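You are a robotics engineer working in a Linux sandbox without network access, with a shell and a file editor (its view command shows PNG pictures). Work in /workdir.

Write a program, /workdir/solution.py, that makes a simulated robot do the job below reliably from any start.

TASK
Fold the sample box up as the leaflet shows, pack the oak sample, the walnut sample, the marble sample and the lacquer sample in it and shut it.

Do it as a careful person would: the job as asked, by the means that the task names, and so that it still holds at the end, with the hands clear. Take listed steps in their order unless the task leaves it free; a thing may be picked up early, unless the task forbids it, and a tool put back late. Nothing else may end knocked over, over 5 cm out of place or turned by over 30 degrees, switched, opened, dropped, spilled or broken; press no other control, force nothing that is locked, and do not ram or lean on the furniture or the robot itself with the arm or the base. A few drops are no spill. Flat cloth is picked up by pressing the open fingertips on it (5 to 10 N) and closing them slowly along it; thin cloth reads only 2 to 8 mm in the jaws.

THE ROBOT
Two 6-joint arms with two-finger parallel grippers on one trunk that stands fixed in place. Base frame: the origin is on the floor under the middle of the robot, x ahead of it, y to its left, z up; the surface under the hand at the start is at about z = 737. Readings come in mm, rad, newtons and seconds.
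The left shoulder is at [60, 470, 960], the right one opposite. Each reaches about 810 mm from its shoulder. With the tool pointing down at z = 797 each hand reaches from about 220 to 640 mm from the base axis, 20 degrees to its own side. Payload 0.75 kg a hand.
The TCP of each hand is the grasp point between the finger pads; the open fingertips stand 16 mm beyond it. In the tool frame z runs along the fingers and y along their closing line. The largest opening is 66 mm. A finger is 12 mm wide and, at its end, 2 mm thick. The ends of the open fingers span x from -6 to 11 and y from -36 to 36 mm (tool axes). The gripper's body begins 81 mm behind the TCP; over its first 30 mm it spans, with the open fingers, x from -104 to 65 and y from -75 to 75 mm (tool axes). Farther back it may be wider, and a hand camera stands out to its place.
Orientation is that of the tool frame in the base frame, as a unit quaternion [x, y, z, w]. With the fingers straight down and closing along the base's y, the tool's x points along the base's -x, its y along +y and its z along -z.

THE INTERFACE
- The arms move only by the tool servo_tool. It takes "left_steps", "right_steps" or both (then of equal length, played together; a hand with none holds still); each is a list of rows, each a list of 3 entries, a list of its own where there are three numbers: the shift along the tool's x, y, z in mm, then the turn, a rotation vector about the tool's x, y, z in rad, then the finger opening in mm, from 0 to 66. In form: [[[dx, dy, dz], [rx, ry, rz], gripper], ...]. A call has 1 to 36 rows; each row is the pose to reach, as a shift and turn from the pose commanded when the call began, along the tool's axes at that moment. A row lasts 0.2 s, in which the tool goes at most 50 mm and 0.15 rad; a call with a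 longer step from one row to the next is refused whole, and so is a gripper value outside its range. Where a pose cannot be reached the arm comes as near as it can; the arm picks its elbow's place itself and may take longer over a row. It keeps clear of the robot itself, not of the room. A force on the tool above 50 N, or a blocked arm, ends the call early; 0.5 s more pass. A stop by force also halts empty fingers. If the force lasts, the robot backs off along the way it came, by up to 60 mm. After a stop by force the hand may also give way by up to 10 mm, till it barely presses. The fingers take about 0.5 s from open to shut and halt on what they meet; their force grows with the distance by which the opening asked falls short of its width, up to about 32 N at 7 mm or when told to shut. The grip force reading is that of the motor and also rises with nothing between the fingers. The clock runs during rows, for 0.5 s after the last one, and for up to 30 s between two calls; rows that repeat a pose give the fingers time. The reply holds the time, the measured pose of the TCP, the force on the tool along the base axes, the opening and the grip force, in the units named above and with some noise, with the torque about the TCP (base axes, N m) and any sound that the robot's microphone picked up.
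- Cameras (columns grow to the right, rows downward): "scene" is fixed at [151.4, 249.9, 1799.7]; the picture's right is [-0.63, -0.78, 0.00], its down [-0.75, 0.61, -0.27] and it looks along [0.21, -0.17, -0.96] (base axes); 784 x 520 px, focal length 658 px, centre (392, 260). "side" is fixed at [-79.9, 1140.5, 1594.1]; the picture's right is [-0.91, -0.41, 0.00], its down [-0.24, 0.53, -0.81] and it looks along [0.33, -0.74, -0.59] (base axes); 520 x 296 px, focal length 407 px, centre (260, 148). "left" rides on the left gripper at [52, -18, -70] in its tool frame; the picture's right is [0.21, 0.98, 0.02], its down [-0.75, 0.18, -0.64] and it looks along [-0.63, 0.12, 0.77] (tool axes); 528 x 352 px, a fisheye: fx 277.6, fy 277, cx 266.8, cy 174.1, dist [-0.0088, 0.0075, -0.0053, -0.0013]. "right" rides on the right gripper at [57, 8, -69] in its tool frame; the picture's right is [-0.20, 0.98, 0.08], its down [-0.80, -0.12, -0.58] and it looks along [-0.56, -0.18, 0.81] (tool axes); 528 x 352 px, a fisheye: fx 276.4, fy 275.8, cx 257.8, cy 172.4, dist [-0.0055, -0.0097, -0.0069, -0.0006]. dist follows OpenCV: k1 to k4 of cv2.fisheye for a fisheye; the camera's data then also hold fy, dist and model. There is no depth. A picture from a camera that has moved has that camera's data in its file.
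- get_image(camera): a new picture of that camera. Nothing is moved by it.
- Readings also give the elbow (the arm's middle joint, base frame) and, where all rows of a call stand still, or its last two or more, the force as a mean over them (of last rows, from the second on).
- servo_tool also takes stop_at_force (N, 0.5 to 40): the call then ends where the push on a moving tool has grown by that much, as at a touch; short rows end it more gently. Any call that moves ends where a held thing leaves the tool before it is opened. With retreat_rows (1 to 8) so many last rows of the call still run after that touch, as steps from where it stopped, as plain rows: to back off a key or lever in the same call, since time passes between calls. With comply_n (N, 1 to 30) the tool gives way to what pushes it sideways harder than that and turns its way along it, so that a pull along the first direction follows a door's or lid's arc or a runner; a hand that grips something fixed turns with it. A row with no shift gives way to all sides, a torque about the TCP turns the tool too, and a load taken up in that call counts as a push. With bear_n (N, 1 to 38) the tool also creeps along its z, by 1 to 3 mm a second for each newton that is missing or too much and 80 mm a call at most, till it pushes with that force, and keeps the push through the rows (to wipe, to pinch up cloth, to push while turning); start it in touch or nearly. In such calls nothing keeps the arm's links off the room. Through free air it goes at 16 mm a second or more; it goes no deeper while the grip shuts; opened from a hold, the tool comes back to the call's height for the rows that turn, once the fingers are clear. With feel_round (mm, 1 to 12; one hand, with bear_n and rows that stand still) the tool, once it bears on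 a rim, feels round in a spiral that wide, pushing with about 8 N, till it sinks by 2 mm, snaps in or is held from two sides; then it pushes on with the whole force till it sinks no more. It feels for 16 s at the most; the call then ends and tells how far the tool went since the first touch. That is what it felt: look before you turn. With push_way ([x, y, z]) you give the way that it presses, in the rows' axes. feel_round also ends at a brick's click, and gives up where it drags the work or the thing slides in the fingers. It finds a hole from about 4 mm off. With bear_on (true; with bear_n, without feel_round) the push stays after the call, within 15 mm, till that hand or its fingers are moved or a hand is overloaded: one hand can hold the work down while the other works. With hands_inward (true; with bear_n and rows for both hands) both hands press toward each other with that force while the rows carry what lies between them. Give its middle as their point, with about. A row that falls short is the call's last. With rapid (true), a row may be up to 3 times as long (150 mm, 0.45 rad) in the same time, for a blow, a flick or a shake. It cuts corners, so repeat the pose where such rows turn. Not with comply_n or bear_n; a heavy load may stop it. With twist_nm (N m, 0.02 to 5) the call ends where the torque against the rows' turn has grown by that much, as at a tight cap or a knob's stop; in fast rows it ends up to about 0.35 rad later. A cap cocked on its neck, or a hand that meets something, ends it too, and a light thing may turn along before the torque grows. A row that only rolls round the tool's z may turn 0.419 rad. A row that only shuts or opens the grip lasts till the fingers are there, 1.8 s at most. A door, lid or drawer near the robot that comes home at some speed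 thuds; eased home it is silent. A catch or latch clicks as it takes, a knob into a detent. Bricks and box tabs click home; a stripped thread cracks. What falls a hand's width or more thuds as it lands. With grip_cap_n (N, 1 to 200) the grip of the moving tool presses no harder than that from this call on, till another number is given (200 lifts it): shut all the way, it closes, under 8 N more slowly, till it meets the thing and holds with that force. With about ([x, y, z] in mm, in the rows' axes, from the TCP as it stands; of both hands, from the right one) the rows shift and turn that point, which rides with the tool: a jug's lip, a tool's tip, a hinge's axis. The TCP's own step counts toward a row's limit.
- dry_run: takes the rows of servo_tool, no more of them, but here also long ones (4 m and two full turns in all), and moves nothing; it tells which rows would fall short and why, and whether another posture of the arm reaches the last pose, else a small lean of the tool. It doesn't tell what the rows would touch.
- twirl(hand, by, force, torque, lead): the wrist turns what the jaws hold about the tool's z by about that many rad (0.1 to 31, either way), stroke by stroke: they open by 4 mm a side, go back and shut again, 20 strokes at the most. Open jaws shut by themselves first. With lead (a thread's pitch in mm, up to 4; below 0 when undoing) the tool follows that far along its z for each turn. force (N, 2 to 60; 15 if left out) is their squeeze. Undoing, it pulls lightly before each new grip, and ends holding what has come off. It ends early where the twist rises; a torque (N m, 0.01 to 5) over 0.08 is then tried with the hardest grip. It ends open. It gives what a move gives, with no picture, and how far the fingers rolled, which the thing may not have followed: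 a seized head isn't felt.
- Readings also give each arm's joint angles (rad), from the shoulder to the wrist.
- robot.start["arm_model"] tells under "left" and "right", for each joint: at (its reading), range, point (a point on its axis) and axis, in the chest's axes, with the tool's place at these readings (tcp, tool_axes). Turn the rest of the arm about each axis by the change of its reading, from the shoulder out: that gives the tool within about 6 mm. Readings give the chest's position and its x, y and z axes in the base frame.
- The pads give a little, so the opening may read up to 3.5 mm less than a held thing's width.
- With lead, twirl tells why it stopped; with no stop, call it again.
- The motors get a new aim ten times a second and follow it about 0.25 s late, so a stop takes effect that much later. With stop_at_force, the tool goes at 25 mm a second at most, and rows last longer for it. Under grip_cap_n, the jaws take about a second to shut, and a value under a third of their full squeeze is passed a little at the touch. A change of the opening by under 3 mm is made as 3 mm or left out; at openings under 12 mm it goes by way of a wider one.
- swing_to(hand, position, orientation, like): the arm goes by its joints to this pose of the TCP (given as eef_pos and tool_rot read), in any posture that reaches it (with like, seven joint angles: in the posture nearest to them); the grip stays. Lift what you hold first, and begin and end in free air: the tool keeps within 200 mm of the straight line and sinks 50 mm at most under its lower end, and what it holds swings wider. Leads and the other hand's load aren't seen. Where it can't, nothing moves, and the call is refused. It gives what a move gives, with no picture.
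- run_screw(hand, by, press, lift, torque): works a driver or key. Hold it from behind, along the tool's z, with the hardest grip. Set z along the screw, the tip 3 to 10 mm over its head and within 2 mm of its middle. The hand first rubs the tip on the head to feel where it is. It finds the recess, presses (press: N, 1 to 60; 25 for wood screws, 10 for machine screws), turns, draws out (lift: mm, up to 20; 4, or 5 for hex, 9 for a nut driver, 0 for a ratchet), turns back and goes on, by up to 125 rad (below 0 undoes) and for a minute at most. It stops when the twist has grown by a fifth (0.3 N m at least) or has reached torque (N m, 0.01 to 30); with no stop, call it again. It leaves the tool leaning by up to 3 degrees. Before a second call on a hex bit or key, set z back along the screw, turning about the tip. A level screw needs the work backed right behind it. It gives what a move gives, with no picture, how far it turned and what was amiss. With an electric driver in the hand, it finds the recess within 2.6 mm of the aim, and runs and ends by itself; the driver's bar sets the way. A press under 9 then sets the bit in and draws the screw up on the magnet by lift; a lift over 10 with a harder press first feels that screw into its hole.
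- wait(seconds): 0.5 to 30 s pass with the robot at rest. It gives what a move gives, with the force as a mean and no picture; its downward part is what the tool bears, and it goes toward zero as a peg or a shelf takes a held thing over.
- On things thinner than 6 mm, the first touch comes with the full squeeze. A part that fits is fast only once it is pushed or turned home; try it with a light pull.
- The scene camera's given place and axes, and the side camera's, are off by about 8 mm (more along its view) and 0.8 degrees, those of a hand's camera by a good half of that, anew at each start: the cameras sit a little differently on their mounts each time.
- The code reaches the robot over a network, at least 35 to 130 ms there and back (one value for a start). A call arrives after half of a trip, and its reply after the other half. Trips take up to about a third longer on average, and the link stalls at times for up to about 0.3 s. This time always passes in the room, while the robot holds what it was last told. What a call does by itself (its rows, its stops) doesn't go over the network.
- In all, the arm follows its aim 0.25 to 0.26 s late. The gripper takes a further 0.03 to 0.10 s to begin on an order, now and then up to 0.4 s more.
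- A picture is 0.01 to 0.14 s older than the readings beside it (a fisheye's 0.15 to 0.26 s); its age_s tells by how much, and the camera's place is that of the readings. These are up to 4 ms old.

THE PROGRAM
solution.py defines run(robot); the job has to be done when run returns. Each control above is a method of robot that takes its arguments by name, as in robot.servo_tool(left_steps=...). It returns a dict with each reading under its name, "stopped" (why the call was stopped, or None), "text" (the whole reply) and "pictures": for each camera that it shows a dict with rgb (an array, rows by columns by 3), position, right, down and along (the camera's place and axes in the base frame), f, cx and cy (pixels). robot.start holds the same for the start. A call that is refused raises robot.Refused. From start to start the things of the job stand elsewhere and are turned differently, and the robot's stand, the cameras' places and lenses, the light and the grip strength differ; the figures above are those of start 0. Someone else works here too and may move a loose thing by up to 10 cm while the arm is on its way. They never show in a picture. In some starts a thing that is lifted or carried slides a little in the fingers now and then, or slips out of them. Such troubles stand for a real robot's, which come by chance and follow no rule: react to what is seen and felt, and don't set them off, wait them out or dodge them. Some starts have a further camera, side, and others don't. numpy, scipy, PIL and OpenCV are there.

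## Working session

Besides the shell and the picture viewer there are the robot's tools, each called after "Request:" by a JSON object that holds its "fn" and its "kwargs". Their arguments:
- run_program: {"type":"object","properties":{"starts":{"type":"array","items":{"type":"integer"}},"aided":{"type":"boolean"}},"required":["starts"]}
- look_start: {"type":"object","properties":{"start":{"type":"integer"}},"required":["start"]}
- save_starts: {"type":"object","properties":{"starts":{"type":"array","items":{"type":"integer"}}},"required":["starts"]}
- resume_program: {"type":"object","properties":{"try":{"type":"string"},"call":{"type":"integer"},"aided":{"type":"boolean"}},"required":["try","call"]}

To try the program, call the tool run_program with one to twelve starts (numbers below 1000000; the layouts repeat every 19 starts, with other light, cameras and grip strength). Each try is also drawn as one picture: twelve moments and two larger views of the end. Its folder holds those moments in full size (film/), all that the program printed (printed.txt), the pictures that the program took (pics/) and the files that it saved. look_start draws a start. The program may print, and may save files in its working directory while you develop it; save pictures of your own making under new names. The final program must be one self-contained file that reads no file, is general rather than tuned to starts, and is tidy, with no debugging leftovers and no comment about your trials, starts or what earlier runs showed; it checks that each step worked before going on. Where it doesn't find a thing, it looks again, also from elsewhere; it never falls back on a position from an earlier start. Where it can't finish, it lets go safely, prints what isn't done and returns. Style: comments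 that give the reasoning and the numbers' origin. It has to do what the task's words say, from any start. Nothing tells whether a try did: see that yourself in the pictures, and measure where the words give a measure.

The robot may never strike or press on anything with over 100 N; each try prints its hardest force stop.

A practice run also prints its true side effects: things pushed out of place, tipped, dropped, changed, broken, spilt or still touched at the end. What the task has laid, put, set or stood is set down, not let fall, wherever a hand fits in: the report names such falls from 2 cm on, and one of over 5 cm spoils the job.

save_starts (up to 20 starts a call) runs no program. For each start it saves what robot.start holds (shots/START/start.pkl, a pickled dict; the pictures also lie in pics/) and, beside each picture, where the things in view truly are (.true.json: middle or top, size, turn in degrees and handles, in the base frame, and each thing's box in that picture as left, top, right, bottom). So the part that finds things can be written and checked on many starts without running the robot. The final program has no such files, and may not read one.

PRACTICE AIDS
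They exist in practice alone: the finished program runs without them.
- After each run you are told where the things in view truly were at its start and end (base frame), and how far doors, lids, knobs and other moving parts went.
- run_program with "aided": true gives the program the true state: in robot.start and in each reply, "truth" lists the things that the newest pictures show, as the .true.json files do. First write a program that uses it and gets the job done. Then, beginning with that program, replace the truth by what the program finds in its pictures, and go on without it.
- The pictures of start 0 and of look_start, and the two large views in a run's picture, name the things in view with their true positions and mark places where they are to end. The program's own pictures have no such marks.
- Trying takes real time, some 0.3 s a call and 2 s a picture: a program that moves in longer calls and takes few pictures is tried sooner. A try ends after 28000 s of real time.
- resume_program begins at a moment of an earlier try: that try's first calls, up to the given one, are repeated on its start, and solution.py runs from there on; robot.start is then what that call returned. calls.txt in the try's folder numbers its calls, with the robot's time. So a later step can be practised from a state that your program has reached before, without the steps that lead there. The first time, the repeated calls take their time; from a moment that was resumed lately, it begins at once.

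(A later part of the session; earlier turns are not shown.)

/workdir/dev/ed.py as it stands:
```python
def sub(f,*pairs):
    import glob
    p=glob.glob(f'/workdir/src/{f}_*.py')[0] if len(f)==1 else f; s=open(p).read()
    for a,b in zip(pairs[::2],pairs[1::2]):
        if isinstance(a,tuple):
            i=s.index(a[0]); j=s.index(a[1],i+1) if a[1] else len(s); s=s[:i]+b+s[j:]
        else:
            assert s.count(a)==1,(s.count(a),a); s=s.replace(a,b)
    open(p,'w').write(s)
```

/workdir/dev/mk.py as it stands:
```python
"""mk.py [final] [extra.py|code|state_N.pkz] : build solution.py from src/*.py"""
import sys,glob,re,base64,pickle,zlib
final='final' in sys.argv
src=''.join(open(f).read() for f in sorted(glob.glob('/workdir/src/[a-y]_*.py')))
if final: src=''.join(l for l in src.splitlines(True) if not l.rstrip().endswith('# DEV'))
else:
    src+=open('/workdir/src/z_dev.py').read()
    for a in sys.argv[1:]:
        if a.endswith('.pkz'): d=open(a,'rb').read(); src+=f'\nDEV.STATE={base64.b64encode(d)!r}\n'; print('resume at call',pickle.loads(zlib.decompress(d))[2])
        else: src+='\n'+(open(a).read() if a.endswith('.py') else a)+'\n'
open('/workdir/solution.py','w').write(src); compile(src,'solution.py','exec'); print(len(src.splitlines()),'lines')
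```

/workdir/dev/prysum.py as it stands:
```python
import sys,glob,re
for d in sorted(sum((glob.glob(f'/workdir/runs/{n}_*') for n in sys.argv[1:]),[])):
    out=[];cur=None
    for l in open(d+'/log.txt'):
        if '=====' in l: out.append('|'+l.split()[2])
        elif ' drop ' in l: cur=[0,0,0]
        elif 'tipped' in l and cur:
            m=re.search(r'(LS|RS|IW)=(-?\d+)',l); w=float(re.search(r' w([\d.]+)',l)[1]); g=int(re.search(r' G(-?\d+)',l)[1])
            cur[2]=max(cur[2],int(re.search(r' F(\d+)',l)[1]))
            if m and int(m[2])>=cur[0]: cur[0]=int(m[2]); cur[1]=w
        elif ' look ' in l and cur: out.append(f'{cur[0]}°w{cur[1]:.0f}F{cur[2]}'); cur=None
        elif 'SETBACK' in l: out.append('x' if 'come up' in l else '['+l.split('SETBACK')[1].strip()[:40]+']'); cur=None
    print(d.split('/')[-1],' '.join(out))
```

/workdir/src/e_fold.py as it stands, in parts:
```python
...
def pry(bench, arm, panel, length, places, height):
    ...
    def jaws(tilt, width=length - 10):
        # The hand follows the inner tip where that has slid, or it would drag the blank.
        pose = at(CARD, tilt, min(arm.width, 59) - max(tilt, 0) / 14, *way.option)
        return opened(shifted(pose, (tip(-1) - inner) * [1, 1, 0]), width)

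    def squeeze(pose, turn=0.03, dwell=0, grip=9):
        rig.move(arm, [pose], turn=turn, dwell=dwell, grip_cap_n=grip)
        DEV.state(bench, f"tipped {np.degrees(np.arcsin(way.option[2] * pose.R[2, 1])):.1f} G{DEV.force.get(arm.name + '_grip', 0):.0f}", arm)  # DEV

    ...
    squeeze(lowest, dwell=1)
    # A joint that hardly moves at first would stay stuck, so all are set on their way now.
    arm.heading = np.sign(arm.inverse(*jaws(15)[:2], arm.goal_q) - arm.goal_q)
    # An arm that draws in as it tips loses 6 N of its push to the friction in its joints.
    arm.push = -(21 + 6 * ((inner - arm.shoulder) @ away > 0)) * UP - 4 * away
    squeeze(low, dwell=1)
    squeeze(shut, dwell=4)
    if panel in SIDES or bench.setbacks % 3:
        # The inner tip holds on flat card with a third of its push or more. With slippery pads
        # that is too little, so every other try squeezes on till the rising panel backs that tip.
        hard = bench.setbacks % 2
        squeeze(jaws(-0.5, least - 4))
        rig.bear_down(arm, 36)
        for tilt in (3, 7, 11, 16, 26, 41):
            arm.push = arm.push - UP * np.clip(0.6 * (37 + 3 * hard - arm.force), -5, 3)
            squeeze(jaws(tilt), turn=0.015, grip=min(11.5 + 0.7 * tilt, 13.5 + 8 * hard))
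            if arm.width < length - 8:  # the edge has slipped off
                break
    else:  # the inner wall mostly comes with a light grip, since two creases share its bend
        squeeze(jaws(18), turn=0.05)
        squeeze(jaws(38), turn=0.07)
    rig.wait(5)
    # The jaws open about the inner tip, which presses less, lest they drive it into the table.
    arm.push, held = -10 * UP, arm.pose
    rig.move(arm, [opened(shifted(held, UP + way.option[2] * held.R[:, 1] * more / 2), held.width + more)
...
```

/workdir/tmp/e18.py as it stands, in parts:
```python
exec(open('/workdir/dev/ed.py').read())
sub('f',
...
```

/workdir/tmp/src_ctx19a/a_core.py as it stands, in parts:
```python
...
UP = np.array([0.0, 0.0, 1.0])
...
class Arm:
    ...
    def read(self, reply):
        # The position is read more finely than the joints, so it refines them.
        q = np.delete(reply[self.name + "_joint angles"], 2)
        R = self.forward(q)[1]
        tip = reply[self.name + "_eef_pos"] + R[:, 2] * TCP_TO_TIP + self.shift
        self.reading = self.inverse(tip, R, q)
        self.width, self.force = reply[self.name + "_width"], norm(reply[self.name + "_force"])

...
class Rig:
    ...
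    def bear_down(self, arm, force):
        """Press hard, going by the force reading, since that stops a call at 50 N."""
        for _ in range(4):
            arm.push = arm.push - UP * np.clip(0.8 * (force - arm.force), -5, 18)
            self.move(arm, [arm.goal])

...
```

Request:
{"fn": "run_program", "kwargs": {"starts": [4005,4009,29,28,23,58,2011,2019], "aided": true}}

```text
start 4005: the program ran to its end; ended at 1298 s after 645 calls; force stops 0; side effects: none; picture: runs/155_start4005/film.png
truly, at the start (base frame, mm): sample box middle [472.0, 234.0, 736.0], turned 2.0 degrees; oak sample middle [567.0, -74.0, 744.0], turned 161.0 degrees; sample box inside top [472.0, 236.0, 737.0], turned 2.0 degrees; walnut sample middle [350.0, -78.0, 744.0], turned -57.0 degrees; marble sample middle [543.0, -199.0, 744.0], turned 155.0 degrees; lacquer sample middle [465.0, -111.0, 744.0], turned -110.0 degrees; sample box left front ear middle [362.0, 117.0, 736.0], turned to -0.0 degrees (shut 90.0, open 0.0); sample box left side middle [357.0, 229.0, 736.0], turned to 0.0 degrees (shut 90.0, open 0.0); sample box front wall middle [477.0, 123.0, 736.0], turned to -0.0 degrees (shut 90.0, open 0.0); sample box wall top middle [478.0, 96.0, 736.0], turned to -0.0 degrees (shut 90.0, open 0.0); sample box inner wall middle [479.0, 69.0, 736.0], turned to 0.0 degrees (shut 90.0, open 0.0); sample box left back ear middle [352.0, 339.0, 736.0], turned to 0.0 degrees (shut 90.0, open 0.0); sample box right front ear middle [592.0, 126.0, 736.0], turned to -0.0 degrees (shut 90.0, open 0.0); sample box back wall middle [468.0, 345.0, 736.0], turned to -0.0 degrees (shut 90.0, open 0.0); sample box right side middle [588.0, 239.0, 736.0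], turned to 0.0 degrees (shut 90.0, open 0.0); sample box right back ear middle [583.0, 349.0, 736.0], turned to 0.0 degrees (shut 90.0, open 0.0)
truly, at the end (base frame, mm): sample box middle [381.0, 85.0, 736.0], turned 2.0 degrees; oak sample middle [601.0, -306.0, 744.0], turned 107.0 degrees; sample box inside top [381.0, 87.0, 738.0], turned 2.0 degrees; walnut sample middle [260.0, -260.0, 744.0], turned 136.0 degrees; marble sample middle [552.0, -217.0, 744.0], turned 114.0 degrees; lacquer sample middle [493.0, -298.0, 744.0], turned -67.0 degrees; sample box lid flap middle [370.0, 402.0, 736.0], turned to 0.0 degrees (shut 90.0, open 0.0); sample box left lid wing middle [268.0, 301.0, 736.0], turned to 0.0 degrees (shut 90.0, open 0.0); sample box lid middle [373.0, 301.0, 736.0], turned to 0.0 degrees (shut 90.0, open 0.0); sample box left back ear middle [281.0, 192.0, 760.0], turned to -0.4 degrees (shut 90.0, open 0.0); sample box right lid wing middle [479.0, 308.0, 736.0], turned to 0.0 degrees (shut 90.0, open 0.0); sample box back wall middle [377.0, 196.0, 736.0], turned to -0.0 degrees (shut 90.0, open 0.0); sample box right back ear middle [473.0, 199.0, 760.0], turned to -0.4 degrees (shut 90.0, open 0.0); sample box left side middle [285.0, 82.0, 760.0], turned to 79.5 degrees (shut 90.0, open 0.0); sample box inner wall middle [387.0, -80.0, 736.0], turned to -0.0 degrees (shut 90.0, open 0.0); sample box left front ear middle [289.0, -30.0, 760.0], turned to -0.4 degrees (shut 90.0, open 0.0)
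truly, parts that move: sample box left front ear turns from 90 (shut) to 0 (open) degrees: -0 at the start, -0.4 to 0.1 on the way, -0.4 at the end; sample box left side turns from 90 (shut) to 0 (open) degrees: 0 at the start, 0 to 134.3 on the way, 79.5 at the end; sample box front wall turns from 90 (shut) to 0 (open) degrees: -0 at the start, -0 to 0.2 on the way, 0.1 at the end; sample box wall top turns from 90 (shut) to 0 (open) degrees: -0 at the start, -0 to -0 on the way, 0 at the end; sample box inner wall turns from 90 (shut) to 0 (open) degrees: 0 at the start, 0 to 0 on the way, -0 at the end; sample box left back ear turns from 90 (shut) to 0 (open) degrees: 0 at the start, -0.4 to 0.7 on the way, -0.4 at the end; sample box right front ear turns from 90 (shut) to 0 (open) degrees: -0 at the start, -0.4 to 0.2 on the way, -0.4 at the end; sample box back wall turns from 90 (shut) to 0 (open) degrees: -0 at the start, -0.2 to 0.2 on the way, -0 at the end

start 4009: the program ran to its end; ended at 809 s after 381 calls; force stops 0; side effects: none; picture: runs/155_start4009/film.png
truly, at the start (base frame, mm): sample box middle [489.0, 228.0, 738.0], turned 12.0 degrees; oak sample middle [308.0, -141.0, 746.0], turned -9.0 degrees; sample box inside top [489.0, 229.0, 740.0], turned 12.0 degrees; walnut sample middle [508.0, -53.0, 746.0], turned 55.0 degrees; marble sample middle [348.0, -17.0, 746.0], turned -122.0 degrees; lacquer sample middle [447.0, -187.0, 746.0], turned -153.0 degrees; sample box left side middle [376.0, 203.0, 738.0], turned to 0.0 degrees (shut 90.0, open 0.0); sample box left front ear middle [400.0, 93.0, 738.0], turned to -0.0 degrees (shut 90.0, open 0.0); sample box left back ear middle [353.0, 311.0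, 738.0], turned to 0.0 degrees (shut 90.0, open 0.0); sample box front wall middle [512.0, 119.0, 738.0], turned to -0.0 degrees (shut 90.0, open 0.0); sample box back wall middle [466.0, 336.0, 738.0], turned to -0.0 degrees (shut 90.0, open 0.0); sample box wall top middle [518.0, 93.0, 738.0], turned to -0.0 degrees (shut 90.0, open 0.0); sample box inner wall middle [523.0, 66.0, 738.0], turned to 0.0 degrees (shut 90.0, open 0.0); sample box left lid wing middle [340.0, 420.0, 738.0], turned to 0.0 degrees (shut 90.0, open 0.0); sample box right side middle [602.0, 252.0, 738.0], turned to 0.0 degrees (shut 90.0, open 0.0); sample box lid middle [443.0, 439.0, 738.0], turned to 0.0 degrees (shut 90.0, open 0.0)
truly, at the end (base frame, mm): sample box middle [398.0, 69.0, 738.0], turned 5.0 degrees; oak sample middle [554.0, -223.0, 746.0], turned -64.0 degrees; sample box inside top [398.0, 71.0, 740.0], turned 5.0 degrees; walnut sample middle [593.0, -298.0, 746.0], turned 107.0 degrees; marble sample middle [596.0, -127.0, 746.0], turned -58.0 degrees; lacquer sample middle [482.0, -272.0, 746.0], turned -66.0 degrees; sample box lid flap middle [372.0, 385.0, 738.0], turned to 0.0 degrees (shut 90.0, open 0.0); sample box left lid wing middle [275.0, 279.0, 738.0], turned to 0.0 degrees (shut 90.0, open 0.0); sample box lid middle [381.0, 284.0, 738.0], turned to 0.0 degrees (shut 90.0, open 0.0); sample box left back ear middle [293.0, 171.0, 762.0], turned to -0.3 degrees (shut 90.0, open 0.0); sample box right lid wing middle [486.0, 296.0, 738.0], turned to 0.0 degrees (shut 90.0, open 0.0); sample box back wall middle [389.0, 179.0, 738.0], turned to -0.0 degrees (shut 90.0, open 0.0); sample box right back ear middle [484.0, 186.0, 762.0], turned to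 -1.0 degrees (shut 90.0, open 0.0); sample box left side middle [302.0, 61.0, 762.0], turned to 79.5 degrees (shut 90.0, open 0.0); sample box inner wall middle [411.0, -96.0, 739.0], turned to -0.0 degrees (shut 90.0, open 0.0); sample box left front ear middle [311.0, -51.0, 762.0], turned to -0.3 degrees (shut 90.0, open 0.0)
truly, parts that move: sample box left side turns from 90 (shut) to 0 (open) degrees: 0 at the start, 0 to 134.3 on the way, 79.5 at the end; sample box left front ear turns from 90 (shut) to 0 (open) degrees: -0 at the start, -0.3 to -0 on the way, -0.3 at the end; sample box left back ear turns from 90 (shut) to 0 (open) degrees: 0 at the start, -0.3 to 0 on the way, -0.3 at the end; sample box front wall turns from 90 (shut) to 0 (open) degrees: -0 at the start, -0 to 0.1 on the way, 0.1 at the end; sample box back wall turns from 90 (shut) to 0 (open) degrees: -0 at the start, -0 to 0.2 on the way, -0 at the end; sample box wall top turns from 90 (shut) to 0 (open) degrees: -0 at the start, -0 to -0 on the way, 0 at the end; sample box inner wall turns from 90 (shut) to 0 (open) degrees: 0 at the start, 0 to 0 on the way, -0 at the end; sample box left lid wing turns from 90 (shut) to 0 (open) degrees: 0 at the start, 0 to 0 on the way, 0 at the end

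start 29: the program ran to its end; ended at 789 s after 382 calls; force stops 0; side effects: none; picture: runs/155_start29/film.png
truly, at the start (base frame, mm): sample box middle [321.0, 123.0, 738.0], turned 24.0 degrees; oak sample middle [631.0, -154.0, 745.0], turned 67.0 degrees; sample box inside top [321.0, 124.0, 740.0], turned 24.0 degrees; walnut sample middle [515.0, 144.0, 745.0], turned -55.0 degrees; marble sample middle [453.0, -104.0, 745.0], turned -92.0 degrees; lacquer sample middle [536.0, -8.0, 745.0], turned 119.0 degrees; sample box right side middle [427.0, 170.0, 738.0], turned to 0.0 degrees (shut 90.0, open 0.0); sample box inner wall middle [389.0, -28.0, 738.0], turned to 0.0 degrees (shut 90.0, open 0.0); sample box right back ear middle [381.0, 271.0, 738.0], turned to 0.0 degrees (shut 90.0, open 0.0); sample box wall top middle [378.0, -3.0, 738.0], turned to -0.0 degrees (shut 90.0, open 0.0); sample box back wall middle [276.0, 224.0, 738.0], turned to -0.0 degrees (shut 90.0, open 0.0); sample box left front ear middle [262.0, -27.0, 738.0], turned to -0.0 degrees (shut 90.0, open 0.0); sample box front wall middle [367.0, 22.0, 738.0], turned to -0.0 degrees (shut 90.0, open 0.0); sample box right front ear middle [473.0, 68.0, 738.0], turned to -0.0 degrees (shut 90.0, open 0.0); sample box right lid wing middle [327.0, 366.0, 738.0], turned to 0.0 degrees (shut 90.0, open 0.0); sample box left side middle [216.0, 75.0, 738.0], turned to 0.0 degrees (shut 90.0, open 0.0)
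truly, at the end (base frame, mm): sample box middle [396.0, 58.0, 738.0], turned 13.0 degrees; oak sample middle [631.0, -154.0, 745.0], turned 67.0 degrees; sample box inside top [396.0, 60.0, 740.0], turned 13.0 degrees; walnut sample middle [645.0, -249.0, 745.0], turned -71.0 degrees; marble sample middle [554.0, -220.0, 745.0], turned -63.0 degrees; lacquer sample middle [570.0, -310.0, 745.0], turned 110.0 degrees; sample box lid flap middle [325.0, 367.0, 738.0], turned to 0.0 degrees (shut 90.0, open 0.0); sample box lid middle [347.0, 269.0, 738.0], turned to 0.0 degrees (shut 90.0, open 0.0); sample box left lid wing middle [244.0, 248.0, 738.0], turned to 0.0 degrees (shut 90.0, open 0.0); sample box right lid wing middle [450.0, 296.0, 738.0], turned to 0.0 degrees (shut 90.0, open 0.0); sample box left back ear middle [278.0, 144.0, 762.0], turned to -0.7 degrees (shut 90.0, open 0.0); sample box back wall middle [371.0, 166.0, 738.0], turned to -0.0 degrees (shut 90.0, open 0.0); leaflet middle [594.0, 409.0, 869.0], turned -51.0 degrees; sample box right back ear middle [465.0, 187.0, 762.0], turned to -1.4 degrees (shut 90.0, open 0.0); sample box left front ear middle [328.0, -73.0, 762.0], turned to -0.7 degrees (shut 90.0, open 0.0); sample box inner wall middle [434.0, -103.0, 738.0], turned to 0.0 degrees (shut 90.0, open 0.0)
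truly, parts that move: sample box right side turns from 90 (shut) to 0 (open) degrees: 0 at the start, 0 to 135.2 on the way, 80.3 at the end; sample box inner wall turns from 90 (shut) to 0 (open) degrees: 0 at the start, 0 to 0 on the way, 0 at the end; sample box right back ear turns from 90 (shut) to 0 (open) degrees: 0 at the start, -1.8 to 0.1 on the way, -1.4 at the end; sample box wall top turns from 90 (shut) to 0 (open) degrees: -0 at the start, -0 to -0 on the way, 0 at the end; sample box back wall turns from 90 (shut) to 0 (open) degrees: -0 at the start, -0 to 0.1 on the way, -0 at the end; sample box left front ear turns from 90 (shut) to 0 (open) degrees: -0 at the start, -0.8 to -0 on the way, -0.7 at the end; sample box front wall turns from 90 (shut) to 0 (open) degrees: -0 at the start, -0 to 0.1 on the way, 0.1 at the end; sample box right front ear turns from 90 (shut) to 0 (open) degrees: -0 at the start, -1.8 to 0.1 on the way, -1.3 at the end

start 28: the program ran to its end; ended at 813 s after 393 calls; force stops 2, the hardest at 50 N; side effects: none; picture: runs/155_start28/film.png
truly, at the start (base frame, mm): sample box middle [412.0, 219.0, 739.0], turned -13.0 degrees; oak sample middle [319.0, -197.0, 746.0], turned 74.0 degrees; sample box inside top [413.0, 221.0, 741.0], turned -13.0 degrees; walnut sample middle [614.0, -166.0, 746.0], turned 9.0 degrees; marble sample middle [310.0, -34.0, 746.0], turned -129.0 degrees; lacquer sample middle [447.0, -78.0, 746.0], turned -33.0 degrees; sample box left front ear middle [274.0, 136.0, 739.0], turned to -0.0 degrees (shut 90.0, open 0.0); sample box front wall middle [387.0, 111.0, 739.0], turned to -0.0 degrees (shut 90.0, open 0.0); sample box wall top middle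 [381.0, 84.0, 739.0], turned to -0.0 degrees (shut 90.0, open 0.0); sample box inner wall middle [375.0, 58.0, 739.0], turned to 0.0 degrees (shut 90.0, open 0.0); sample box left side middle [300.0, 245.0, 739.0], turned to 0.0 degrees (shut 90.0, open 0.0); sample box right front ear middle [499.0, 83.0, 739.0], turned to -0.0 degrees (shut 90.0, open 0.0); sample box right side middle [525.0, 193.0, 739.0], turned to 0.0 degrees (shut 90.0, open 0.0); sample box left back ear middle [325.0, 353.0, 739.0], turned to 0.0 degrees (shut 90.0, open 0.0); sample box back wall middle [438.0, 327.0, 739.0], turned to -0.0 degrees (shut 90.0, open 0.0); sample box right back ear middle [550.0, 300.0, 739.0], turned to 0.0 degrees (shut 90.0, open 0.0)
truly, at the end (base frame, mm): sample box middle [388.0, 66.0, 739.0], turned 3.0 degrees; oak sample middle [256.0, -265.0, 746.0], turned 135.0 degrees; sample box inside top [388.0, 68.0, 741.0], turned 3.0 degrees; walnut sample middle [614.0, -166.0, 746.0], turned 9.0 degrees; marble sample middle [299.0, -352.0, 746.0], turned -64.0 degrees; lacquer sample middle [541.0, -231.0, 746.0], turned -65.0 degrees; sample box lid flap middle [372.0, 383.0, 739.0], turned to 0.0 degrees (shut 90.0, open 0.0); sample box left lid wing middle [272.0, 280.0, 739.0], turned to 0.0 degrees (shut 90.0, open 0.0); sample box lid middle [378.0, 282.0, 739.0], turned to -0.1 degrees (shut 90.0, open 0.0); sample box left back ear middle [287.0, 171.0, 763.0], turned to -1.2 degrees (shut 90.0, open 0.0); sample box right lid wing middle [483.0, 290.0, 739.0], turned to 0.0 degrees (shut 90.0, open 0.0); sample box back wall middle [383.0, 176.0, 739.0], turned to 0.1 degrees (shut 90.0, open 0.0); sample box right back ear middle [478.0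, 181.0, 763.0], turned to -1.0 degrees (shut 90.0, open 0.0); sample box left side middle [293.0, 61.0, 763.0], turned to 79.9 degrees (shut 90.0, open 0.0); sample box inner wall middle [397.0, -99.0, 739.0], turned to 0.0 degrees (shut 90.0, open 0.0); sample box left front ear middle [298.0, -51.0, 763.0], turned to -1.2 degrees (shut 90.0, open 0.0)
truly, parts that move: sample box left front ear turns from 90 (shut) to 0 (open) degrees: -0 at the start, -1.6 to -0 on the way, -1.2 at the end; sample box front wall turns from 90 (shut) to 0 (open) degrees: -0 at the start, -0 to 0.2 on the way, 0 at the end; sample box wall top turns from 90 (shut) to 0 (open) degrees: -0 at the start, -0 to -0 on the way, 0 at the end; sample box inner wall turns from 90 (shut) to 0 (open) degrees: 0 at the start, 0 to 0 on the way, 0 at the end; sample box left side turns from 90 (shut) to 0 (open) degrees: 0 at the start, 0 to 135.1 on the way, 79.9 at the end; sample box right front ear turns from 90 (shut) to 0 (open) degrees: -0 at the start, -4.9 to 0.1 on the way, -1 at the end; sample box right side turns from 90 (shut) to 0 (open) degrees: 0 at the start, 0 to 136.9 on the way, 81.4 at the end; sample box left back ear turns from 90 (shut) to 0 (open) degrees: 0 at the start, -1.6 to 0 on the way, -1.2 at the end

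start 23: the program ran to its end; ended at 652 s after 309 calls; force stops 0; side effects: none; picture: runs/155_start23/film.png
truly, at the start (base frame, mm): sample box middle [411.0, 118.0, 733.0], turned 6.0 degrees; oak sample middle [558.0, -128.0, 740.0], turned 19.0 degrees; sample box inside top [411.0, 120.0, 734.0], turned 6.0 degrees; walnut sample middle [422.0, -217.0, 740.0], turned -43.0 degrees; marble sample middle [517.0, -280.0, 740.0], turned -156.0 degrees; lacquer sample middle [331.0, -157.0, 740.0], turned 121.0 degrees; sample box left side middle [296.0, 105.0, 733.0], turned to 0.0 degrees (shut 90.0, open 0.0); sample box left front ear middle [309.0, -6.0, 733.0], turned to -0.0 degrees (shut 90.0, open 0.0); sample box front wall middle [424.0, 8.0, 733.0], turned to -0.0 degrees (shut 90.0, open 0.0); sample box inner wall middle [430.0, -46.0, 733.0], turned to 0.0 degrees (shut 90.0, open 0.0); sample box left back ear middle [284.0, 215.0, 733.0], turned to 0.0 degrees (shut 90.0, open 0.0); sample box wall top middle [427.0, -19.0, 733.0], turned to -0.0 degrees (shut 90.0, open 0.0); sample box back wall middle [399.0, 229.0, 733.0], turned to -0.0 degrees (shut 90.0, open 0.0); sample box right side middle [526.0, 131.0, 733.0], turned to 0.0 degrees (shut 90.0, open 0.0); sample box right front ear middle [539.0, 20.0, 733.0], turned to -0.0 degrees (shut 90.0, open 0.0); sample box left lid wing middle [281.0, 325.0, 733.0], turned to 0.0 degrees (shut 90.0, open 0.0)
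truly, at the end (base frame, mm): sample box middle [405.0, 76.0, 733.0], turned 1.0 degrees; oak sample middle [572.0, -212.0, 740.0], turned -63.0 degrees; sample box inside top [405.0, 78.0, 734.0], turned 1.0 degrees; walnut sample middle [288.0, -290.0, 740.0], turned -50.0 degrees; marble sample middle [517.0, -280.0, 740.0], turned -156.0 degrees; lacquer sample middle [328.0, -392.0, 740.0], turned 107.0 degrees; sample box left lid wing middle [295.0, 294.0, 733.0], turned to 0.0 degrees (shut 90.0, open 0.0); sample box lid flap middle [399.0, 394.0, 733.0], turned to 0.0 degrees (shut 90.0, open 0.0); sample box lid middle [401.0, 293.0, 733.0], turned to 0.0 degrees (shut 90.0, open 0.0); sample box left back ear middle [305.0, 185.0, 756.0], turned to 0.0 degrees (shut 90.0, open 0.0); sample box back wall middle [403.0, 187.0, 733.0], turned to -0.0 degrees (shut 90.0, open 0.0); sample box right lid wing middle [506.0, 298.0, 733.0], turned to 0.0 degrees (shut 90.0, open 0.0); sample box right back ear middle [499.0, 188.0, 756.0], turned to -0.4 degrees (shut 90.0, open 0.0); sample box left side middle [307.0, 75.0, 756.0], turned to 75.2 degrees (shut 90.0, open 0.0); sample box inner wall middle [408.0, -89.0, 733.0], turned to -0.0 degrees (shut 90.0, open 0.0); sample box left front ear middle [309.0, -38.0, 756.0], turned to 0.0 degrees (shut 90.0, open 0.0)
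truly, parts that move: sample box left side turns from 90 (shut) to 0 (open) degrees: 0 at the start, 0 to 127.3 on the way, 75.2 at the end; sample box left front ear turns from 90 (shut) to 0 (open) degrees: -0 at the start, -0 to -0 on the way, 0 at the end; sample box front wall turns from 90 (shut) to 0 (open) degrees: -0 at the start, -0 to 0.2 on the way, 0.2 at the end; sample box inner wall turns from 90 (shut) to 0 (open) degrees: 0 at the start, 0 to 0 on the way, -0 at the end; sample box left back ear turns from 90 (shut) to 0 (open) degrees: 0 at the start, 0 to 0 on the way, 0 at the end; sample box wall top turns from 90 (shut) to 0 (open) degrees: -0 at the start, -0 to 0.1 on the way, 0.1 at the end; sample box back wall turns from 90 (shut) to 0 (open) degrees: -0 at the start, -0 to 0.4 on the way, -0 at the end; sample box right side turns from 90 (shut) to 0 (open) degrees: 0 at the start, 0 to 134.4 on the way, 79.8 at the end

start 58: the program ran to its end; ended at 900 s after 443 calls; force stops 2, the hardest at 60 N; side effects: none; picture: runs/155_start58/film.png
truly, at the start (base frame, mm): sample box middle [373.0, 129.0, 738.0], turned -12.0 degrees; oak sample middle [449.0, -283.0, 745.0], turned 145.0 degrees; sample box inside top [373.0, 130.0, 740.0], turned -12.0 degrees; walnut sample middle [561.0, -149.0, 745.0], turned -105.0 degrees; marble sample middle [254.0, -151.0, 745.0], turned -112.0 degrees; lacquer sample middle [224.0, -258.0, 745.0], turned 69.0 degrees; sample box left front ear middle [237.0, 42.0, 738.0], turned to -0.0 degrees (shut 90.0, open 0.0); sample box left side middle [260.0, 152.0, 738.0], turned to 0.0 degrees (shut 90.0, open 0.0); sample box inner wall middle [339.0, -33.0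, 738.0], turned to 0.0 degrees (shut 90.0, open 0.0); sample box front wall middle [350.0, 20.0, 738.0], turned to -0.0 degrees (shut 90.0, open 0.0); sample box wall top middle [345.0, -7.0, 738.0], turned to -0.0 degrees (shut 90.0, open 0.0); sample box left back ear middle [282.0, 260.0, 738.0], turned to 0.0 degrees (shut 90.0, open 0.0); sample box back wall middle [395.0, 237.0, 738.0], turned to -0.0 degrees (shut 90.0, open 0.0); sample box right front ear middle [463.0, -5.0, 738.0], turned to -0.0 degrees (shut 90.0, open 0.0); sample box right side middle [486.0, 105.0, 738.0], turned to 0.0 degrees (shut 90.0, open 0.0); sample box right back ear middle [508.0, 213.0, 738.0], turned to 0.0 degrees (shut 90.0, open 0.0)
truly, at the end (base frame, mm): sample box middle [388.0, 80.0, 738.0], turned 3.0 degrees; oak sample middle [492.0, -283.0, 745.0], turned 112.0 degrees; sample box inside top [387.0, 82.0, 740.0], turned 3.0 degrees; walnut sample middle [558.0, -226.0, 745.0], turned -65.0 degrees; marble sample middle [298.0, -333.0, 745.0], turned -61.0 degrees; lacquer sample middle [224.0, -258.0, 745.0], turned 69.0 degrees; sample box lid flap middle [369.0, 397.0, 738.0], turned to 0.0 degrees (shut 90.0, open 0.0); sample box left lid wing middle [269.0, 293.0, 738.0], turned to 0.0 degrees (shut 90.0, open 0.0); sample box lid middle [375.0, 296.0, 738.0], turned to 0.0 degrees (shut 90.0, open 0.0); sample box left back ear middle [285.0, 185.0, 762.0], turned to -1.3 degrees (shut 90.0, open 0.0); sample box right lid wing middle [480.0, 306.0, 738.0], turned to 0.0 degrees (shut 90.0, open 0.0); sample box back wall middle [381.0, 191.0, 738.0], turned to -0.0 degrees (shut 90.0, open 0.0); sample box right back ear middle [477.0, 196.0, 762.0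], turned to -1.1 degrees (shut 90.0, open 0.0); sample box left side middle [292.0, 75.0, 762.0], turned to 79.8 degrees (shut 90.0, open 0.0); sample box inner wall middle [397.0, -84.0, 738.0], turned to 0.0 degrees (shut 90.0, open 0.0); sample box left front ear middle [298.0, -38.0, 762.0], turned to -1.2 degrees (shut 90.0, open 0.0)
truly, parts that move: sample box left front ear turns from 90 (shut) to 0 (open) degrees: -0 at the start, -1.6 to -0 on the way, -1.2 at the end; sample box left side turns from 90 (shut) to 0 (open) degrees: 0 at the start, 0 to 135.1 on the way, 79.8 at the end; sample box inner wall turns from 90 (shut) to 0 (open) degrees: 0 at the start, 0 to 0 on the way, 0 at the end; sample box front wall turns from 90 (shut) to 0 (open) degrees: -0 at the start, -0 to 0.2 on the way, 0 at the end; sample box wall top turns from 90 (shut) to 0 (open) degrees: -0 at the start, -0 to 0.1 on the way, 0.1 at the end; sample box left back ear turns from 90 (shut) to 0 (open) degrees: 0 at the start, -1.5 to 0 on the way, -1.3 at the end; sample box back wall turns from 90 (shut) to 0 (open) degrees: -0 at the start, -0 to 0.2 on the way, -0 at the end; sample box right front ear turns from 90 (shut) to 0 (open) degrees: -0 at the start, -3.8 to 0.1 on the way, -1.1 at the end

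start 2011: the program ran to its end; ended at 756 s after 355 calls; force stops 0; side effects: none; picture: runs/155_start2011/film.png
truly, at the start (base frame, mm): sample box middle [477.0, 244.0, 733.0], turned -3.0 degrees; oak sample middle [411.0, -27.0, 740.0], turned -142.0 degrees; sample box inside top [477.0, 245.0, 734.0], turned -3.0 degrees; walnut sample middle [282.0, -92.0, 740.0], turned 72.0 degrees; marble sample middle [298.0, 6.0, 740.0], turned -16.0 degrees; lacquer sample middle [535.0, -5.0, 740.0], turned 61.0 degrees; sample box left side middle [361.0, 249.0, 733.0], turned to 0.0 degrees (shut 90.0, open 0.0); sample box left front ear middle [356.0, 137.0, 733.0], turned to -0.0 degrees (shut 90.0, open 0.0); sample box front wall middle [472.0, 133.0, 733.0], turned to -0.0 degrees (shut 90.0, open 0.0); sample box wall top middle [471.0, 106.0, 733.0], turned to -0.0 degrees (shut 90.0, open 0.0); sample box left back ear middle [367.0, 359.0, 733.0], turned to 0.0 degrees (shut 90.0, open 0.0); sample box inner wall middle [469.0, 79.0, 733.0], turned to 0.0 degrees (shut 90.0, open 0.0); sample box back wall middle [482.0, 354.0, 733.0], turned to -0.0 degrees (shut 90.0, open 0.0); sample box right side middle [592.0, 239.0, 733.0], turned to 0.0 degrees (shut 90.0, open 0.0); sample box right front ear middle [587.0, 126.0, 733.0], turned to -0.0 degrees (shut 90.0, open 0.0); sample box left lid wing middle [381.0, 468.0, 733.0], turned to 0.0 degrees (shut 90.0, open 0.0)
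truly, at the end (base frame, mm): sample box middle [400.0, 82.0, 733.0], turned 0.0 degrees; oak sample middle [598.0, -144.0, 740.0], turned 123.0 degrees; sample box inside top [400.0, 83.0, 734.0], turned 0.0 degrees; walnut sample middle [541.0, -227.0, 740.0], turned 116.0 degrees; marble sample middle [261.0, -238.0, 740.0], turned -40.0 degrees; lacquer sample middle [632.0, -249.0, 740.0], turned -71.0 degrees; sample box left lid wing middle [295.0, 301.0, 733.0], turned to 0.0 degrees (shut 90.0, open 0.0); sample box lid flap middle [400.0, 399.0, 733.0], turned to 0.0 degrees (shut 90.0, open 0.0); sample box lid middle [400.0, 298.0, 733.0], turned to 0.0 degrees (shut 90.0, open 0.0); sample box left back ear middle [304.0, 192.0, 756.0], turned to -1.0 degrees (shut 90.0, open 0.0); sample box back wall middle [400.0, 192.0, 733.0], turned to -0.0 degrees (shut 90.0, open 0.0); sample box right lid wing middle [506.0, 301.0, 733.0], turned to 0.0 degrees (shut 90.0, open 0.0); sample box right back ear middle [496.0, 192.0, 756.0], turned to -0.4 degrees (shut 90.0, open 0.0); sample box left side middle [304.0, 82.0, 757.0], turned to 81.1 degrees (shut 90.0, open 0.0); sample box inner wall middle [399.0, -83.0, 733.0], turned to -0.0 degrees (shut 90.0, open 0.0); sample box left front ear middle [304.0, -30.0, 756.0], turned to -1.0 degrees (shut 90.0, open 0.0)
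truly, parts that move: sample box left side turns from 90 (shut) to 0 (open) degrees: 0 at the start, 0 to 136.6 on the way, 81.1 at the end; sample box left front ear turns from 90 (shut) to 0 (open) degrees: -0 at the start, -4.4 to -0 on the way, -1 at the end; sample box front wall turns from 90 (shut) to 0 (open) degrees: -0 at the start, -0 to -0 on the way, 0 at the end; sample box wall top turns from 90 (shut) to 0 (open) degrees: -0 at the start, -0 to 0.1 on the way, 0.1 at the end; sample box left back ear turns from 90 (shut) to 0 (open) degrees: 0 at the start, -4.4 to 0 on the way, -1 at the end; sample box inner wall turns from 90 (shut) to 0 (open) degrees: 0 at the start, 0 to 0 on the way, -0 at the end; sample box back wall turns from 90 (shut) to 0 (open) degrees: -0 at the start, -0 to -0 on the way, -0 at the end; sample box right side turns from 90 (shut) to 0 (open) degrees: 0 at the start, 0 to 134.4 on the way, 79.8 at the end

start 2019: the program ran to its end; ended at 708 s after 340 calls; force stops 0; side effects: none; picture: runs/155_start2019/film.png
truly, at the start (base frame, mm): sample box middle [304.0, 249.0, 746.0], turned 48.0 degrees; oak sample middle [579.0, 3.0, 753.0], turned 156.0 degrees; sample box inside top [303.0, 250.0, 748.0], turned 48.0 degrees; walnut sample middle [547.0, -100.0, 753.0], turned -81.0 degrees; marble sample middle [604.0, 117.0, 753.0], turned -145.0 degrees; lacquer sample middle [442.0, -23.0, 753.0], turned 88.0 degrees; sample box right front ear middle [465.0, 261.0, 746.0], turned to -0.0 degrees (shut 90.0, open 0.0); sample box right side middle [381.0, 336.0, 746.0], turned to 0.0 degrees (shut 90.0, open 0.0); sample box front wall middle [387.0, 176.0, 746.0], turned to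 -0.0 degrees (shut 90.0, open 0.0); sample box wall top middle [407.0, 157.0, 746.0], turned to -0.0 degrees (shut 90.0, open 0.0); sample box inner wall middle [427.0, 140.0, 746.0], turned to 0.0 degrees (shut 90.0, open 0.0); sample box left front ear middle [311.0, 88.0, 746.0], turned to -0.0 degrees (shut 90.0, open 0.0); sample box right back ear middle [298.0, 409.0, 746.0], turned to 0.0 degrees (shut 90.0, open 0.0); leaflet middle [492.0, 554.0, 877.0], turned -49.0 degrees; sample box back wall middle [221.0, 323.0, 746.0], turned to -0.0 degrees (shut 90.0, open 0.0); sample box left side middle [227.0, 163.0, 746.0], turned to 0.0 degrees (shut 90.0, open 0.0)
truly, at the end (base frame, mm): sample box middle [412.0, 57.0, 746.0], turned 8.0 degrees; oak sample middle [614.0, -48.0, 753.0], turned 127.0 degrees; sample box inside top [412.0, 58.0, 748.0], turned 8.0 degrees; walnut sample middle [554.0, -220.0, 753.0], turned -65.0 degrees; marble sample middle [601.0, 179.0, 753.0], turned -118.0 degrees; lacquer sample middle [615.0, -149.0, 753.0], turned 120.0 degrees; sample box lid flap middle [367.0, 371.0, 746.0], turned to 0.0 degrees (shut 90.0, open 0.0); sample box left lid wing middle [277.0, 259.0, 746.0], turned to 0.0 degrees (shut 90.0, open 0.0); sample box lid middle [382.0, 271.0, 746.0], turned to 0.0 degrees (shut 90.0, open 0.0); leaflet middle [492.0, 554.0, 877.0], turned -49.0 degrees; sample box left back ear middle [302.0, 152.0, 770.0], turned to 0.0 degrees (shut 90.0, open 0.0); sample box right lid wing middle [486.0, 289.0, 746.0], turned to 0.0 degrees (shut 90.0, open 0.0); sample box back wall middle [396.0, 166.0, 746.0], turned to -0.0 degrees (shut 90.0, open 0.0); sample box right back ear middle [491.0, 179.0, 770.0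], turned to -0.0 degrees (shut 90.0, open 0.0); sample box left front ear middle [333.0, -68.0, 770.0], turned to -0.1 degrees (shut 90.0, open 0.0); sample box inner wall middle [435.0, -107.0, 746.0], turned to -0.0 degrees (shut 90.0, open 0.0)
truly, parts that move: sample box right front ear turns from 90 (shut) to 0 (open) degrees: -0 at the start, -0.1 to -0 on the way, -0.1 at the end; sample box right side turns from 90 (shut) to 0 (open) degrees: 0 at the start, 0 to 134.1 on the way, 79.7 at the end; sample box front wall turns from 90 (shut) to 0 (open) degrees: -0 at the start, -0 to 0.1 on the way, 0.1 at the end; sample box wall top turns from 90 (shut) to 0 (open) degrees: -0 at the start, -0 to 0.1 on the way, 0.1 at the end; sample box inner wall turns from 90 (shut) to 0 (open) degrees: 0 at the start, 0 to 0 on the way, -0 at the end; sample box left front ear turns from 90 (shut) to 0 (open) degrees: -0 at the start, -0.1 to -0 on the way, -0.1 at the end; sample box right back ear turns from 90 (shut) to 0 (open) degrees: 0 at the start, 0 to 0.3 on the way, -0 at the end; sample box back wall turns from 90 (shut) to 0 (open) degrees: -0 at the start, -0 to 0.1 on the way, -0 at the end
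```

```bash
cd /workdir && python3 dev/prysum.py 155
```

```text
155_start2011 |0 |1 [the lacquer sample was not gripped] |2 49°w51F45 |3 52°w53F46 |4
155_start2019 |0 |1 [the oak sample has moved] |2 46°w49F41 |3 53°w54F41 |4
155_start23 |0 |1 [the oak sample slipped out of the finger] |2 41°w45F41 |3 42°w45F44 |4
155_start28 |0 |1 |2 20°w51F41 x [the left arm was stopped: stopped in row] |3 33°w54F42 x [the left arm was stopped: stopped in row] 65°w46F43 |4
155_start29 |0 |1 |2 31°w52F41 x 58°w43F46 |3 34°w56F42 |4
155_start4005 |0 |1 [the walnut sample has moved] |2 13°w48F39 x 10°w52F39 x 13°w50F37 x 25°w45F46 x 48°w45F43 |3 13°w47F44 x 27°w45F46 x 63°w41F39 |4
155_start4009 |0 |1 |2 16°w53F40 x 42°w45F47 |3 19°w51F42 x 46°w45F46 |4
155_start58 |0 |1 |2 28°w48F40 x [the left arm was stopped: stopped in row] 57°w43F41 |3 15°w57F40 x [the left arm was stopped: stopped in row] |4
```

```bash
cd /workdir && for s in 28 58; do awk '/===== 2/{s=1} s' runs/155_start$s/log.txt | grep "tipped [0-9]\|SETB\|!!\|LS=\|RS=" | cut -c1-135 | sed 's/the left arm was stopped: stopped in//; s/!! servo_tool stopped in//' ; echo; done
```

```text
#184   tipped -0.5 G10 lag -2,5,0 push 4,0,-21 w51.7 F35 err -2,3,-3,0 LS=3
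#189   tipped 3.0 G13 lag -2,5,0 push 4,0,-30 w51.4 F39 err -3,3,-3,0 LS=6
#190   tipped 7.0 G12 lag -2,5,0 push 4,0,-29 w51.2 F40 err -3,3,-3,0 LS=10
#191   tipped 11.0 G11 lag -2,5,0 push 4,0,-28 w51.1 F41 err -3,3,-3,0 LS=15
#192   tipped 16.0 G13 lag -2,5,1 push 4,0,-25 w50.8 F40 err -4,4,-3,0 LS=20
#193   tipped 26.0 G0 lag 2,3,-2 push 4,0,-23 w37.7 F26 err -7,5,-3,0 LS=8
#200 SETBACK the left side did not come up
#226   tipped 3.0 G13 lag -3,2,0 push 4,0,-37 w50.3 F40 err -3,3,-3,0 LS=14
#227   tipped 7.0 G16 lag -3,3,1 push 4,0,-37 w50.0 F43 err -3,4,-3,0 LS=18
#228   tipped 11.0 G19 lag -3,3,0 push 4,0,-35 w49.8 F41 err -3,4,-3,0 LS=22
#229   tipped 16.0 G18 lag -3,2,1 push 4,0,-34 w49.4 F43 err -4,4,-3,0 LS=28
#230   tipped 26.0 G20 lag -4,1,1 push 4,0,-33 w44.1 F44 err -7,5,-3,-1 LS=36
#231  row 18 (left hand): the force on the tool passed its limit at 50 N (the readings are from after the stop)
#231 SETBACK  row 18 (left hand): the force on the tool passed its limit at 50 N (the readings are 
#244   look 0.92 [415.  64.] 0 err -1,2,-3,0 LS=23(est 27)
#255   look 0.87 [416.  63.] 0 err 0,1,-3,0 LS=23(est 26)
#263   over lag -3,0,-2 push 4,0,-5 w60.3 F15 err 0,1,-3,0 LS=135
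#270   look 0.96 [416.  64.] 0 err 0,2,-3,0 LS=80
#283   tipped -0.5 G8 lag -1,1,0 push -4,0,-27 w57.7 F26 err 0,2,-3,0 RS=2
#288   tipped 3.0 G13 lag -1,2,0 push -4,0,-50 w57.5 F42 err 1,2,-3,0 RS=6
#289   tipped 7.0 G12 lag -1,2,0 push -4,0,-48 w57.3 F39 err 1,2,-3,0 RS=11
#290   tipped 11.0 G12 lag -1,2,0 push -4,0,-47 w56.8 F38 err 3,1,-3,0 RS=16
#291   tipped 16.0 G11 lag -1,2,0 push -4,0,-46 w56.3 F39 err 4,1,-3,-1 RS=22
#292   tipped 26.0 G12 lag -1,3,0 push -4,0,-45 w54.3 F35 err 5,0,-3,-1 RS=33
#293   tipped 41.0 G0 lag -6,1,-5 push -4,0,-46 w35.1 F26 err 5,0,-3,-1 RS=12
#300 SETBACK the right side did not come up
#319   tipped -0.5 G8 lag -2,1,-1 push -4,0,-27 w58.0 F25 err 1,2,-3,0 RS=14
#324  row 3 (left hand): the force on the tool passed its limit at 50 N (the readings are from after the stop);
#324 SETBACK  row 3 (left hand): the force on the tool passed its limit at 50 N (the readings are f
#347   tipped -0.5 G8 lag -3,2,0 push -4,0,-27 w58.5 F23 err 0,2,-3,0 RS=17
#352   tipped 3.0 G12 lag -2,2,-1 push -4,0,-54 w58.1 F43 err 0,2,-3,-1 RS=21
#353   tipped 7.0 G12 lag -3,2,-1 push -4,0,-51 w57.5 F40 err 0,2,-3,-1 RS=26
#354   tipped 11.0 G13 lag -3,2,0 push -4,0,-49 w56.8 F38 err 1,2,-3,-1 RS=32
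#355   tipped 16.0 G12 lag -2,2,0 push -4,0,-48 w56.0 F35 err 1,2,-3,-1 RS=38
#356   tipped 26.0 G12 lag -3,2,0 push -4,0,-49 w53.8 F36 err 2,2,-3,-1 RS=52
#357   tipped 41.0 G12 lag 1,2,-1 push -4,0,-50 w46.1 F32 err 3,1,-3,-1 RS=65
#364   look 0.93 [388.  67.] 3 err -1,2,-2,0 RS=35
#382   over lag 2,4,1 push -6,0,-7 w60.6 F10 err -1,0,-3,0 RS=136 RFE=-2 RBE=-2
#390   look 0.87 [389.  67.] 3 err 1,1,-3,0 RS=81

#184   tipped -0.5 G9 lag 0,3,0 push 4,0,-21 w49.2 F27 err -7,6,-1,0 LS=2
#189   tipped 3.0 G13 lag -1,4,0 push 4,0,-39 w48.8 F40 err -8,6,-1,0 LS=6
#190   tipped 7.0 G12 lag -1,4,0 push 4,0,-37 w48.8 F37 err -8,6,-1,0 LS=10
#191   tipped 11.0 G11 lag -1,3,0 push 4,0,-37 w48.4 F39 err -9,6,-1,0 LS=14
#192   tipped 16.0 G13 lag -1,2,0 push 4,0,-35 w48.2 F38 err -11,7,-1,0 LS=19
#193   tipped 26.0 G11 lag 1,2,0 push 4,0,-35 w47.8 F37 err -14,9,-1,0 LS=28
#194   tipped 41.0 G0 lag 2,2,-3 push 4,0,-35 w34.0 F40 err -15,10,-1,0 LS=9
#201 SETBACK the left side did not come up
#225   tipped 3.0 G13 lag 0,2,0 push 4,0,-42 w53.2 F38 err -4,5,-1,0 LS=14
#226   tipped 7.0 G15 lag 0,2,-1 push 4,0,-43 w52.8 F38 err -4,5,-1,0 LS=19
#227   tipped 11.0 G19 lag -1,2,-1 push 4,0,-44 w52.4 F44 err -5,5,-1,0 LS=23
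#228   tipped 16.0 G17 lag -1,2,0 push 4,0,-41 w52.0 F40 err -5,5,-1,0 LS=29
#229  row 12 (left hand): the force on the tool passed its limit at 50 N (the readings are from after the stop)
#229 SETBACK  row 12 (left hand): the force on the tool passed its limit at 50 N (the readings are 
#242   look 1.00 [435.  65.] 0 err -1,2,-1,1 LS=13
#294   tipped 3.0 G11 lag -2,3,0 push 4,0,-44 w50.4 F40 err -5,5,-1,0 LS=19
#295   tipped 7.0 G13 lag -2,3,0 push 4,0,-42 w50.0 F40 err -5,5,-1,0 LS=24
#296   tipped 11.0 G12 lag -2,2,0 push 4,0,-40 w49.6 F40 err -6,5,-1,0 LS=29
#297   tipped 16.0 G12 lag -2,2,0 push 4,0,-39 w49.4 F40 err -6,6,-1,0 LS=34
#298   tipped 26.0 G12 lag 0,1,0 push 4,0,-37 w48.2 F41 err -9,8,-1,-1 LS=45
#299   tipped 41.0 G11 lag 1,-1,-1 push 4,0,-35 w43.0 F41 err -17,10,-1,-1 LS=57
#306   look 1.00 [422.  70.] 1 err -2,3,-1,0 LS=30(est 36)
#317   look 1.00 [423.  71.] 1 err -2,2,-1,0 LS=30(est 35)
#323   over lag -2,-1,-1 push 4,0,-5 w60.4 F15 err -2,2,-1,0 LS=135
#332   look 0.99 [424.  71.] 1 err -2,2,-1,0 LS=80
#348   tipped -0.5 G6 lag -3,5,-1 push -4,0,-27 w57.6 F21 err 2,2,-1,0 RS=2
#353   tipped 3.0 G12 lag -3,5,-1 push -4,0,-53 w57.4 F40 err 3,2,-1,0 RS=6
#354   tipped 7.0 G11 lag -5,6,-1 push -4,0,-51 w57.2 F39 err 5,2,-1,-1 RS=10
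#355   tipped 11.0 G13 lag -4,6,-1 push -4,0,-50 w56.8 F38 err 8,1,-1,-1 RS=15
#356   tipped 16.0 G0 lag -13,6,-4 push -4,0,-49 w37.0 F32 err 10,-1,-1,-1 RS=2
#363 SETBACK the right side did not come up
#385   tipped -0.5 G7 lag -3,2,-1 push -4,0,-27 w54.4 F20 err 3,2,-1,0 RS=4
#390   tipped 3.0 G12 lag -2,2,-1 push -4,0,-57 w54.2 F45 err 5,1,-1,-1 RS=8
#391   tipped 7.0 G16 lag -2,3,-1 push -4,0,-55 w54.0 F41 err 7,1,-1,-1 RS=13
#392   tipped 11.0 G19 lag -2,3,-1 push -4,0,-54 w53.6 F41 err 8,0,-1,-1 RS=17
#393   tipped 16.0 G18 lag -2,3,-1 push -4,0,-53 w53.2 F41 err 9,-1,-1,-1 RS=23
#394   tipped 26.0 G32 lag -3,5,-2 push -4,0,-53 w44.8 F31 err 17,-4,-1,-1 RS=30
#395   tipped 41.0 G20 lag -1,2,1 push -4,0,-56 w44.6 F45 err 17,-4,-1,-1 RS=45
#397  row 2 (left hand): the force on the tool passed its limit at 60 N (the readings are from after the stop);
#397 SETBACK  row 2 (left hand): the force on the tool passed its limit at 60 N (the readings are f
#410   look 0.99 [386.  81.] 3 err -1,2,-1,0 RS=22
#432   over lag 1,2,1 push -5,0,-6 w60.8 F9 err -1,1,-1,0 RS=136 RFE=-3 RBE=-3
#440   look 0.98 [386.  83.] 4 err -1,2,-1,1 RS=81
```

```bash
cd /workdir && python3 - <<'E'
exec(open('/workdir/dev/ed.py').read())
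sub('e',('''        # The inner tip holds on flat card with a third''','''            if arm.width < length - 8:'''),'''        # On flat card the inner tip holds a third to a half of its push. The crease asks for ever
        # more grip, so in time that tip slides on, till the panel, which by then stands up, backs it.
        squeeze(jaws(-0.5, least - 4))
        rig.bear_down(arm, 33)
        for tilt, push in ((3, 35), (7, 39), (11, 39), (16, 38), (23, 35), (32, 31), (41, 30)):
            arm.push = arm.push - UP * np.clip(0.7 * (push - arm.force), -7, 3)
            squeeze(jaws(tilt), turn=0.015, grip=min(11.5 + 0.7 * tilt, 21))
''')
E
python3 dev/mk.py "DEV.patience=12"
```

```text
2751 lines
```

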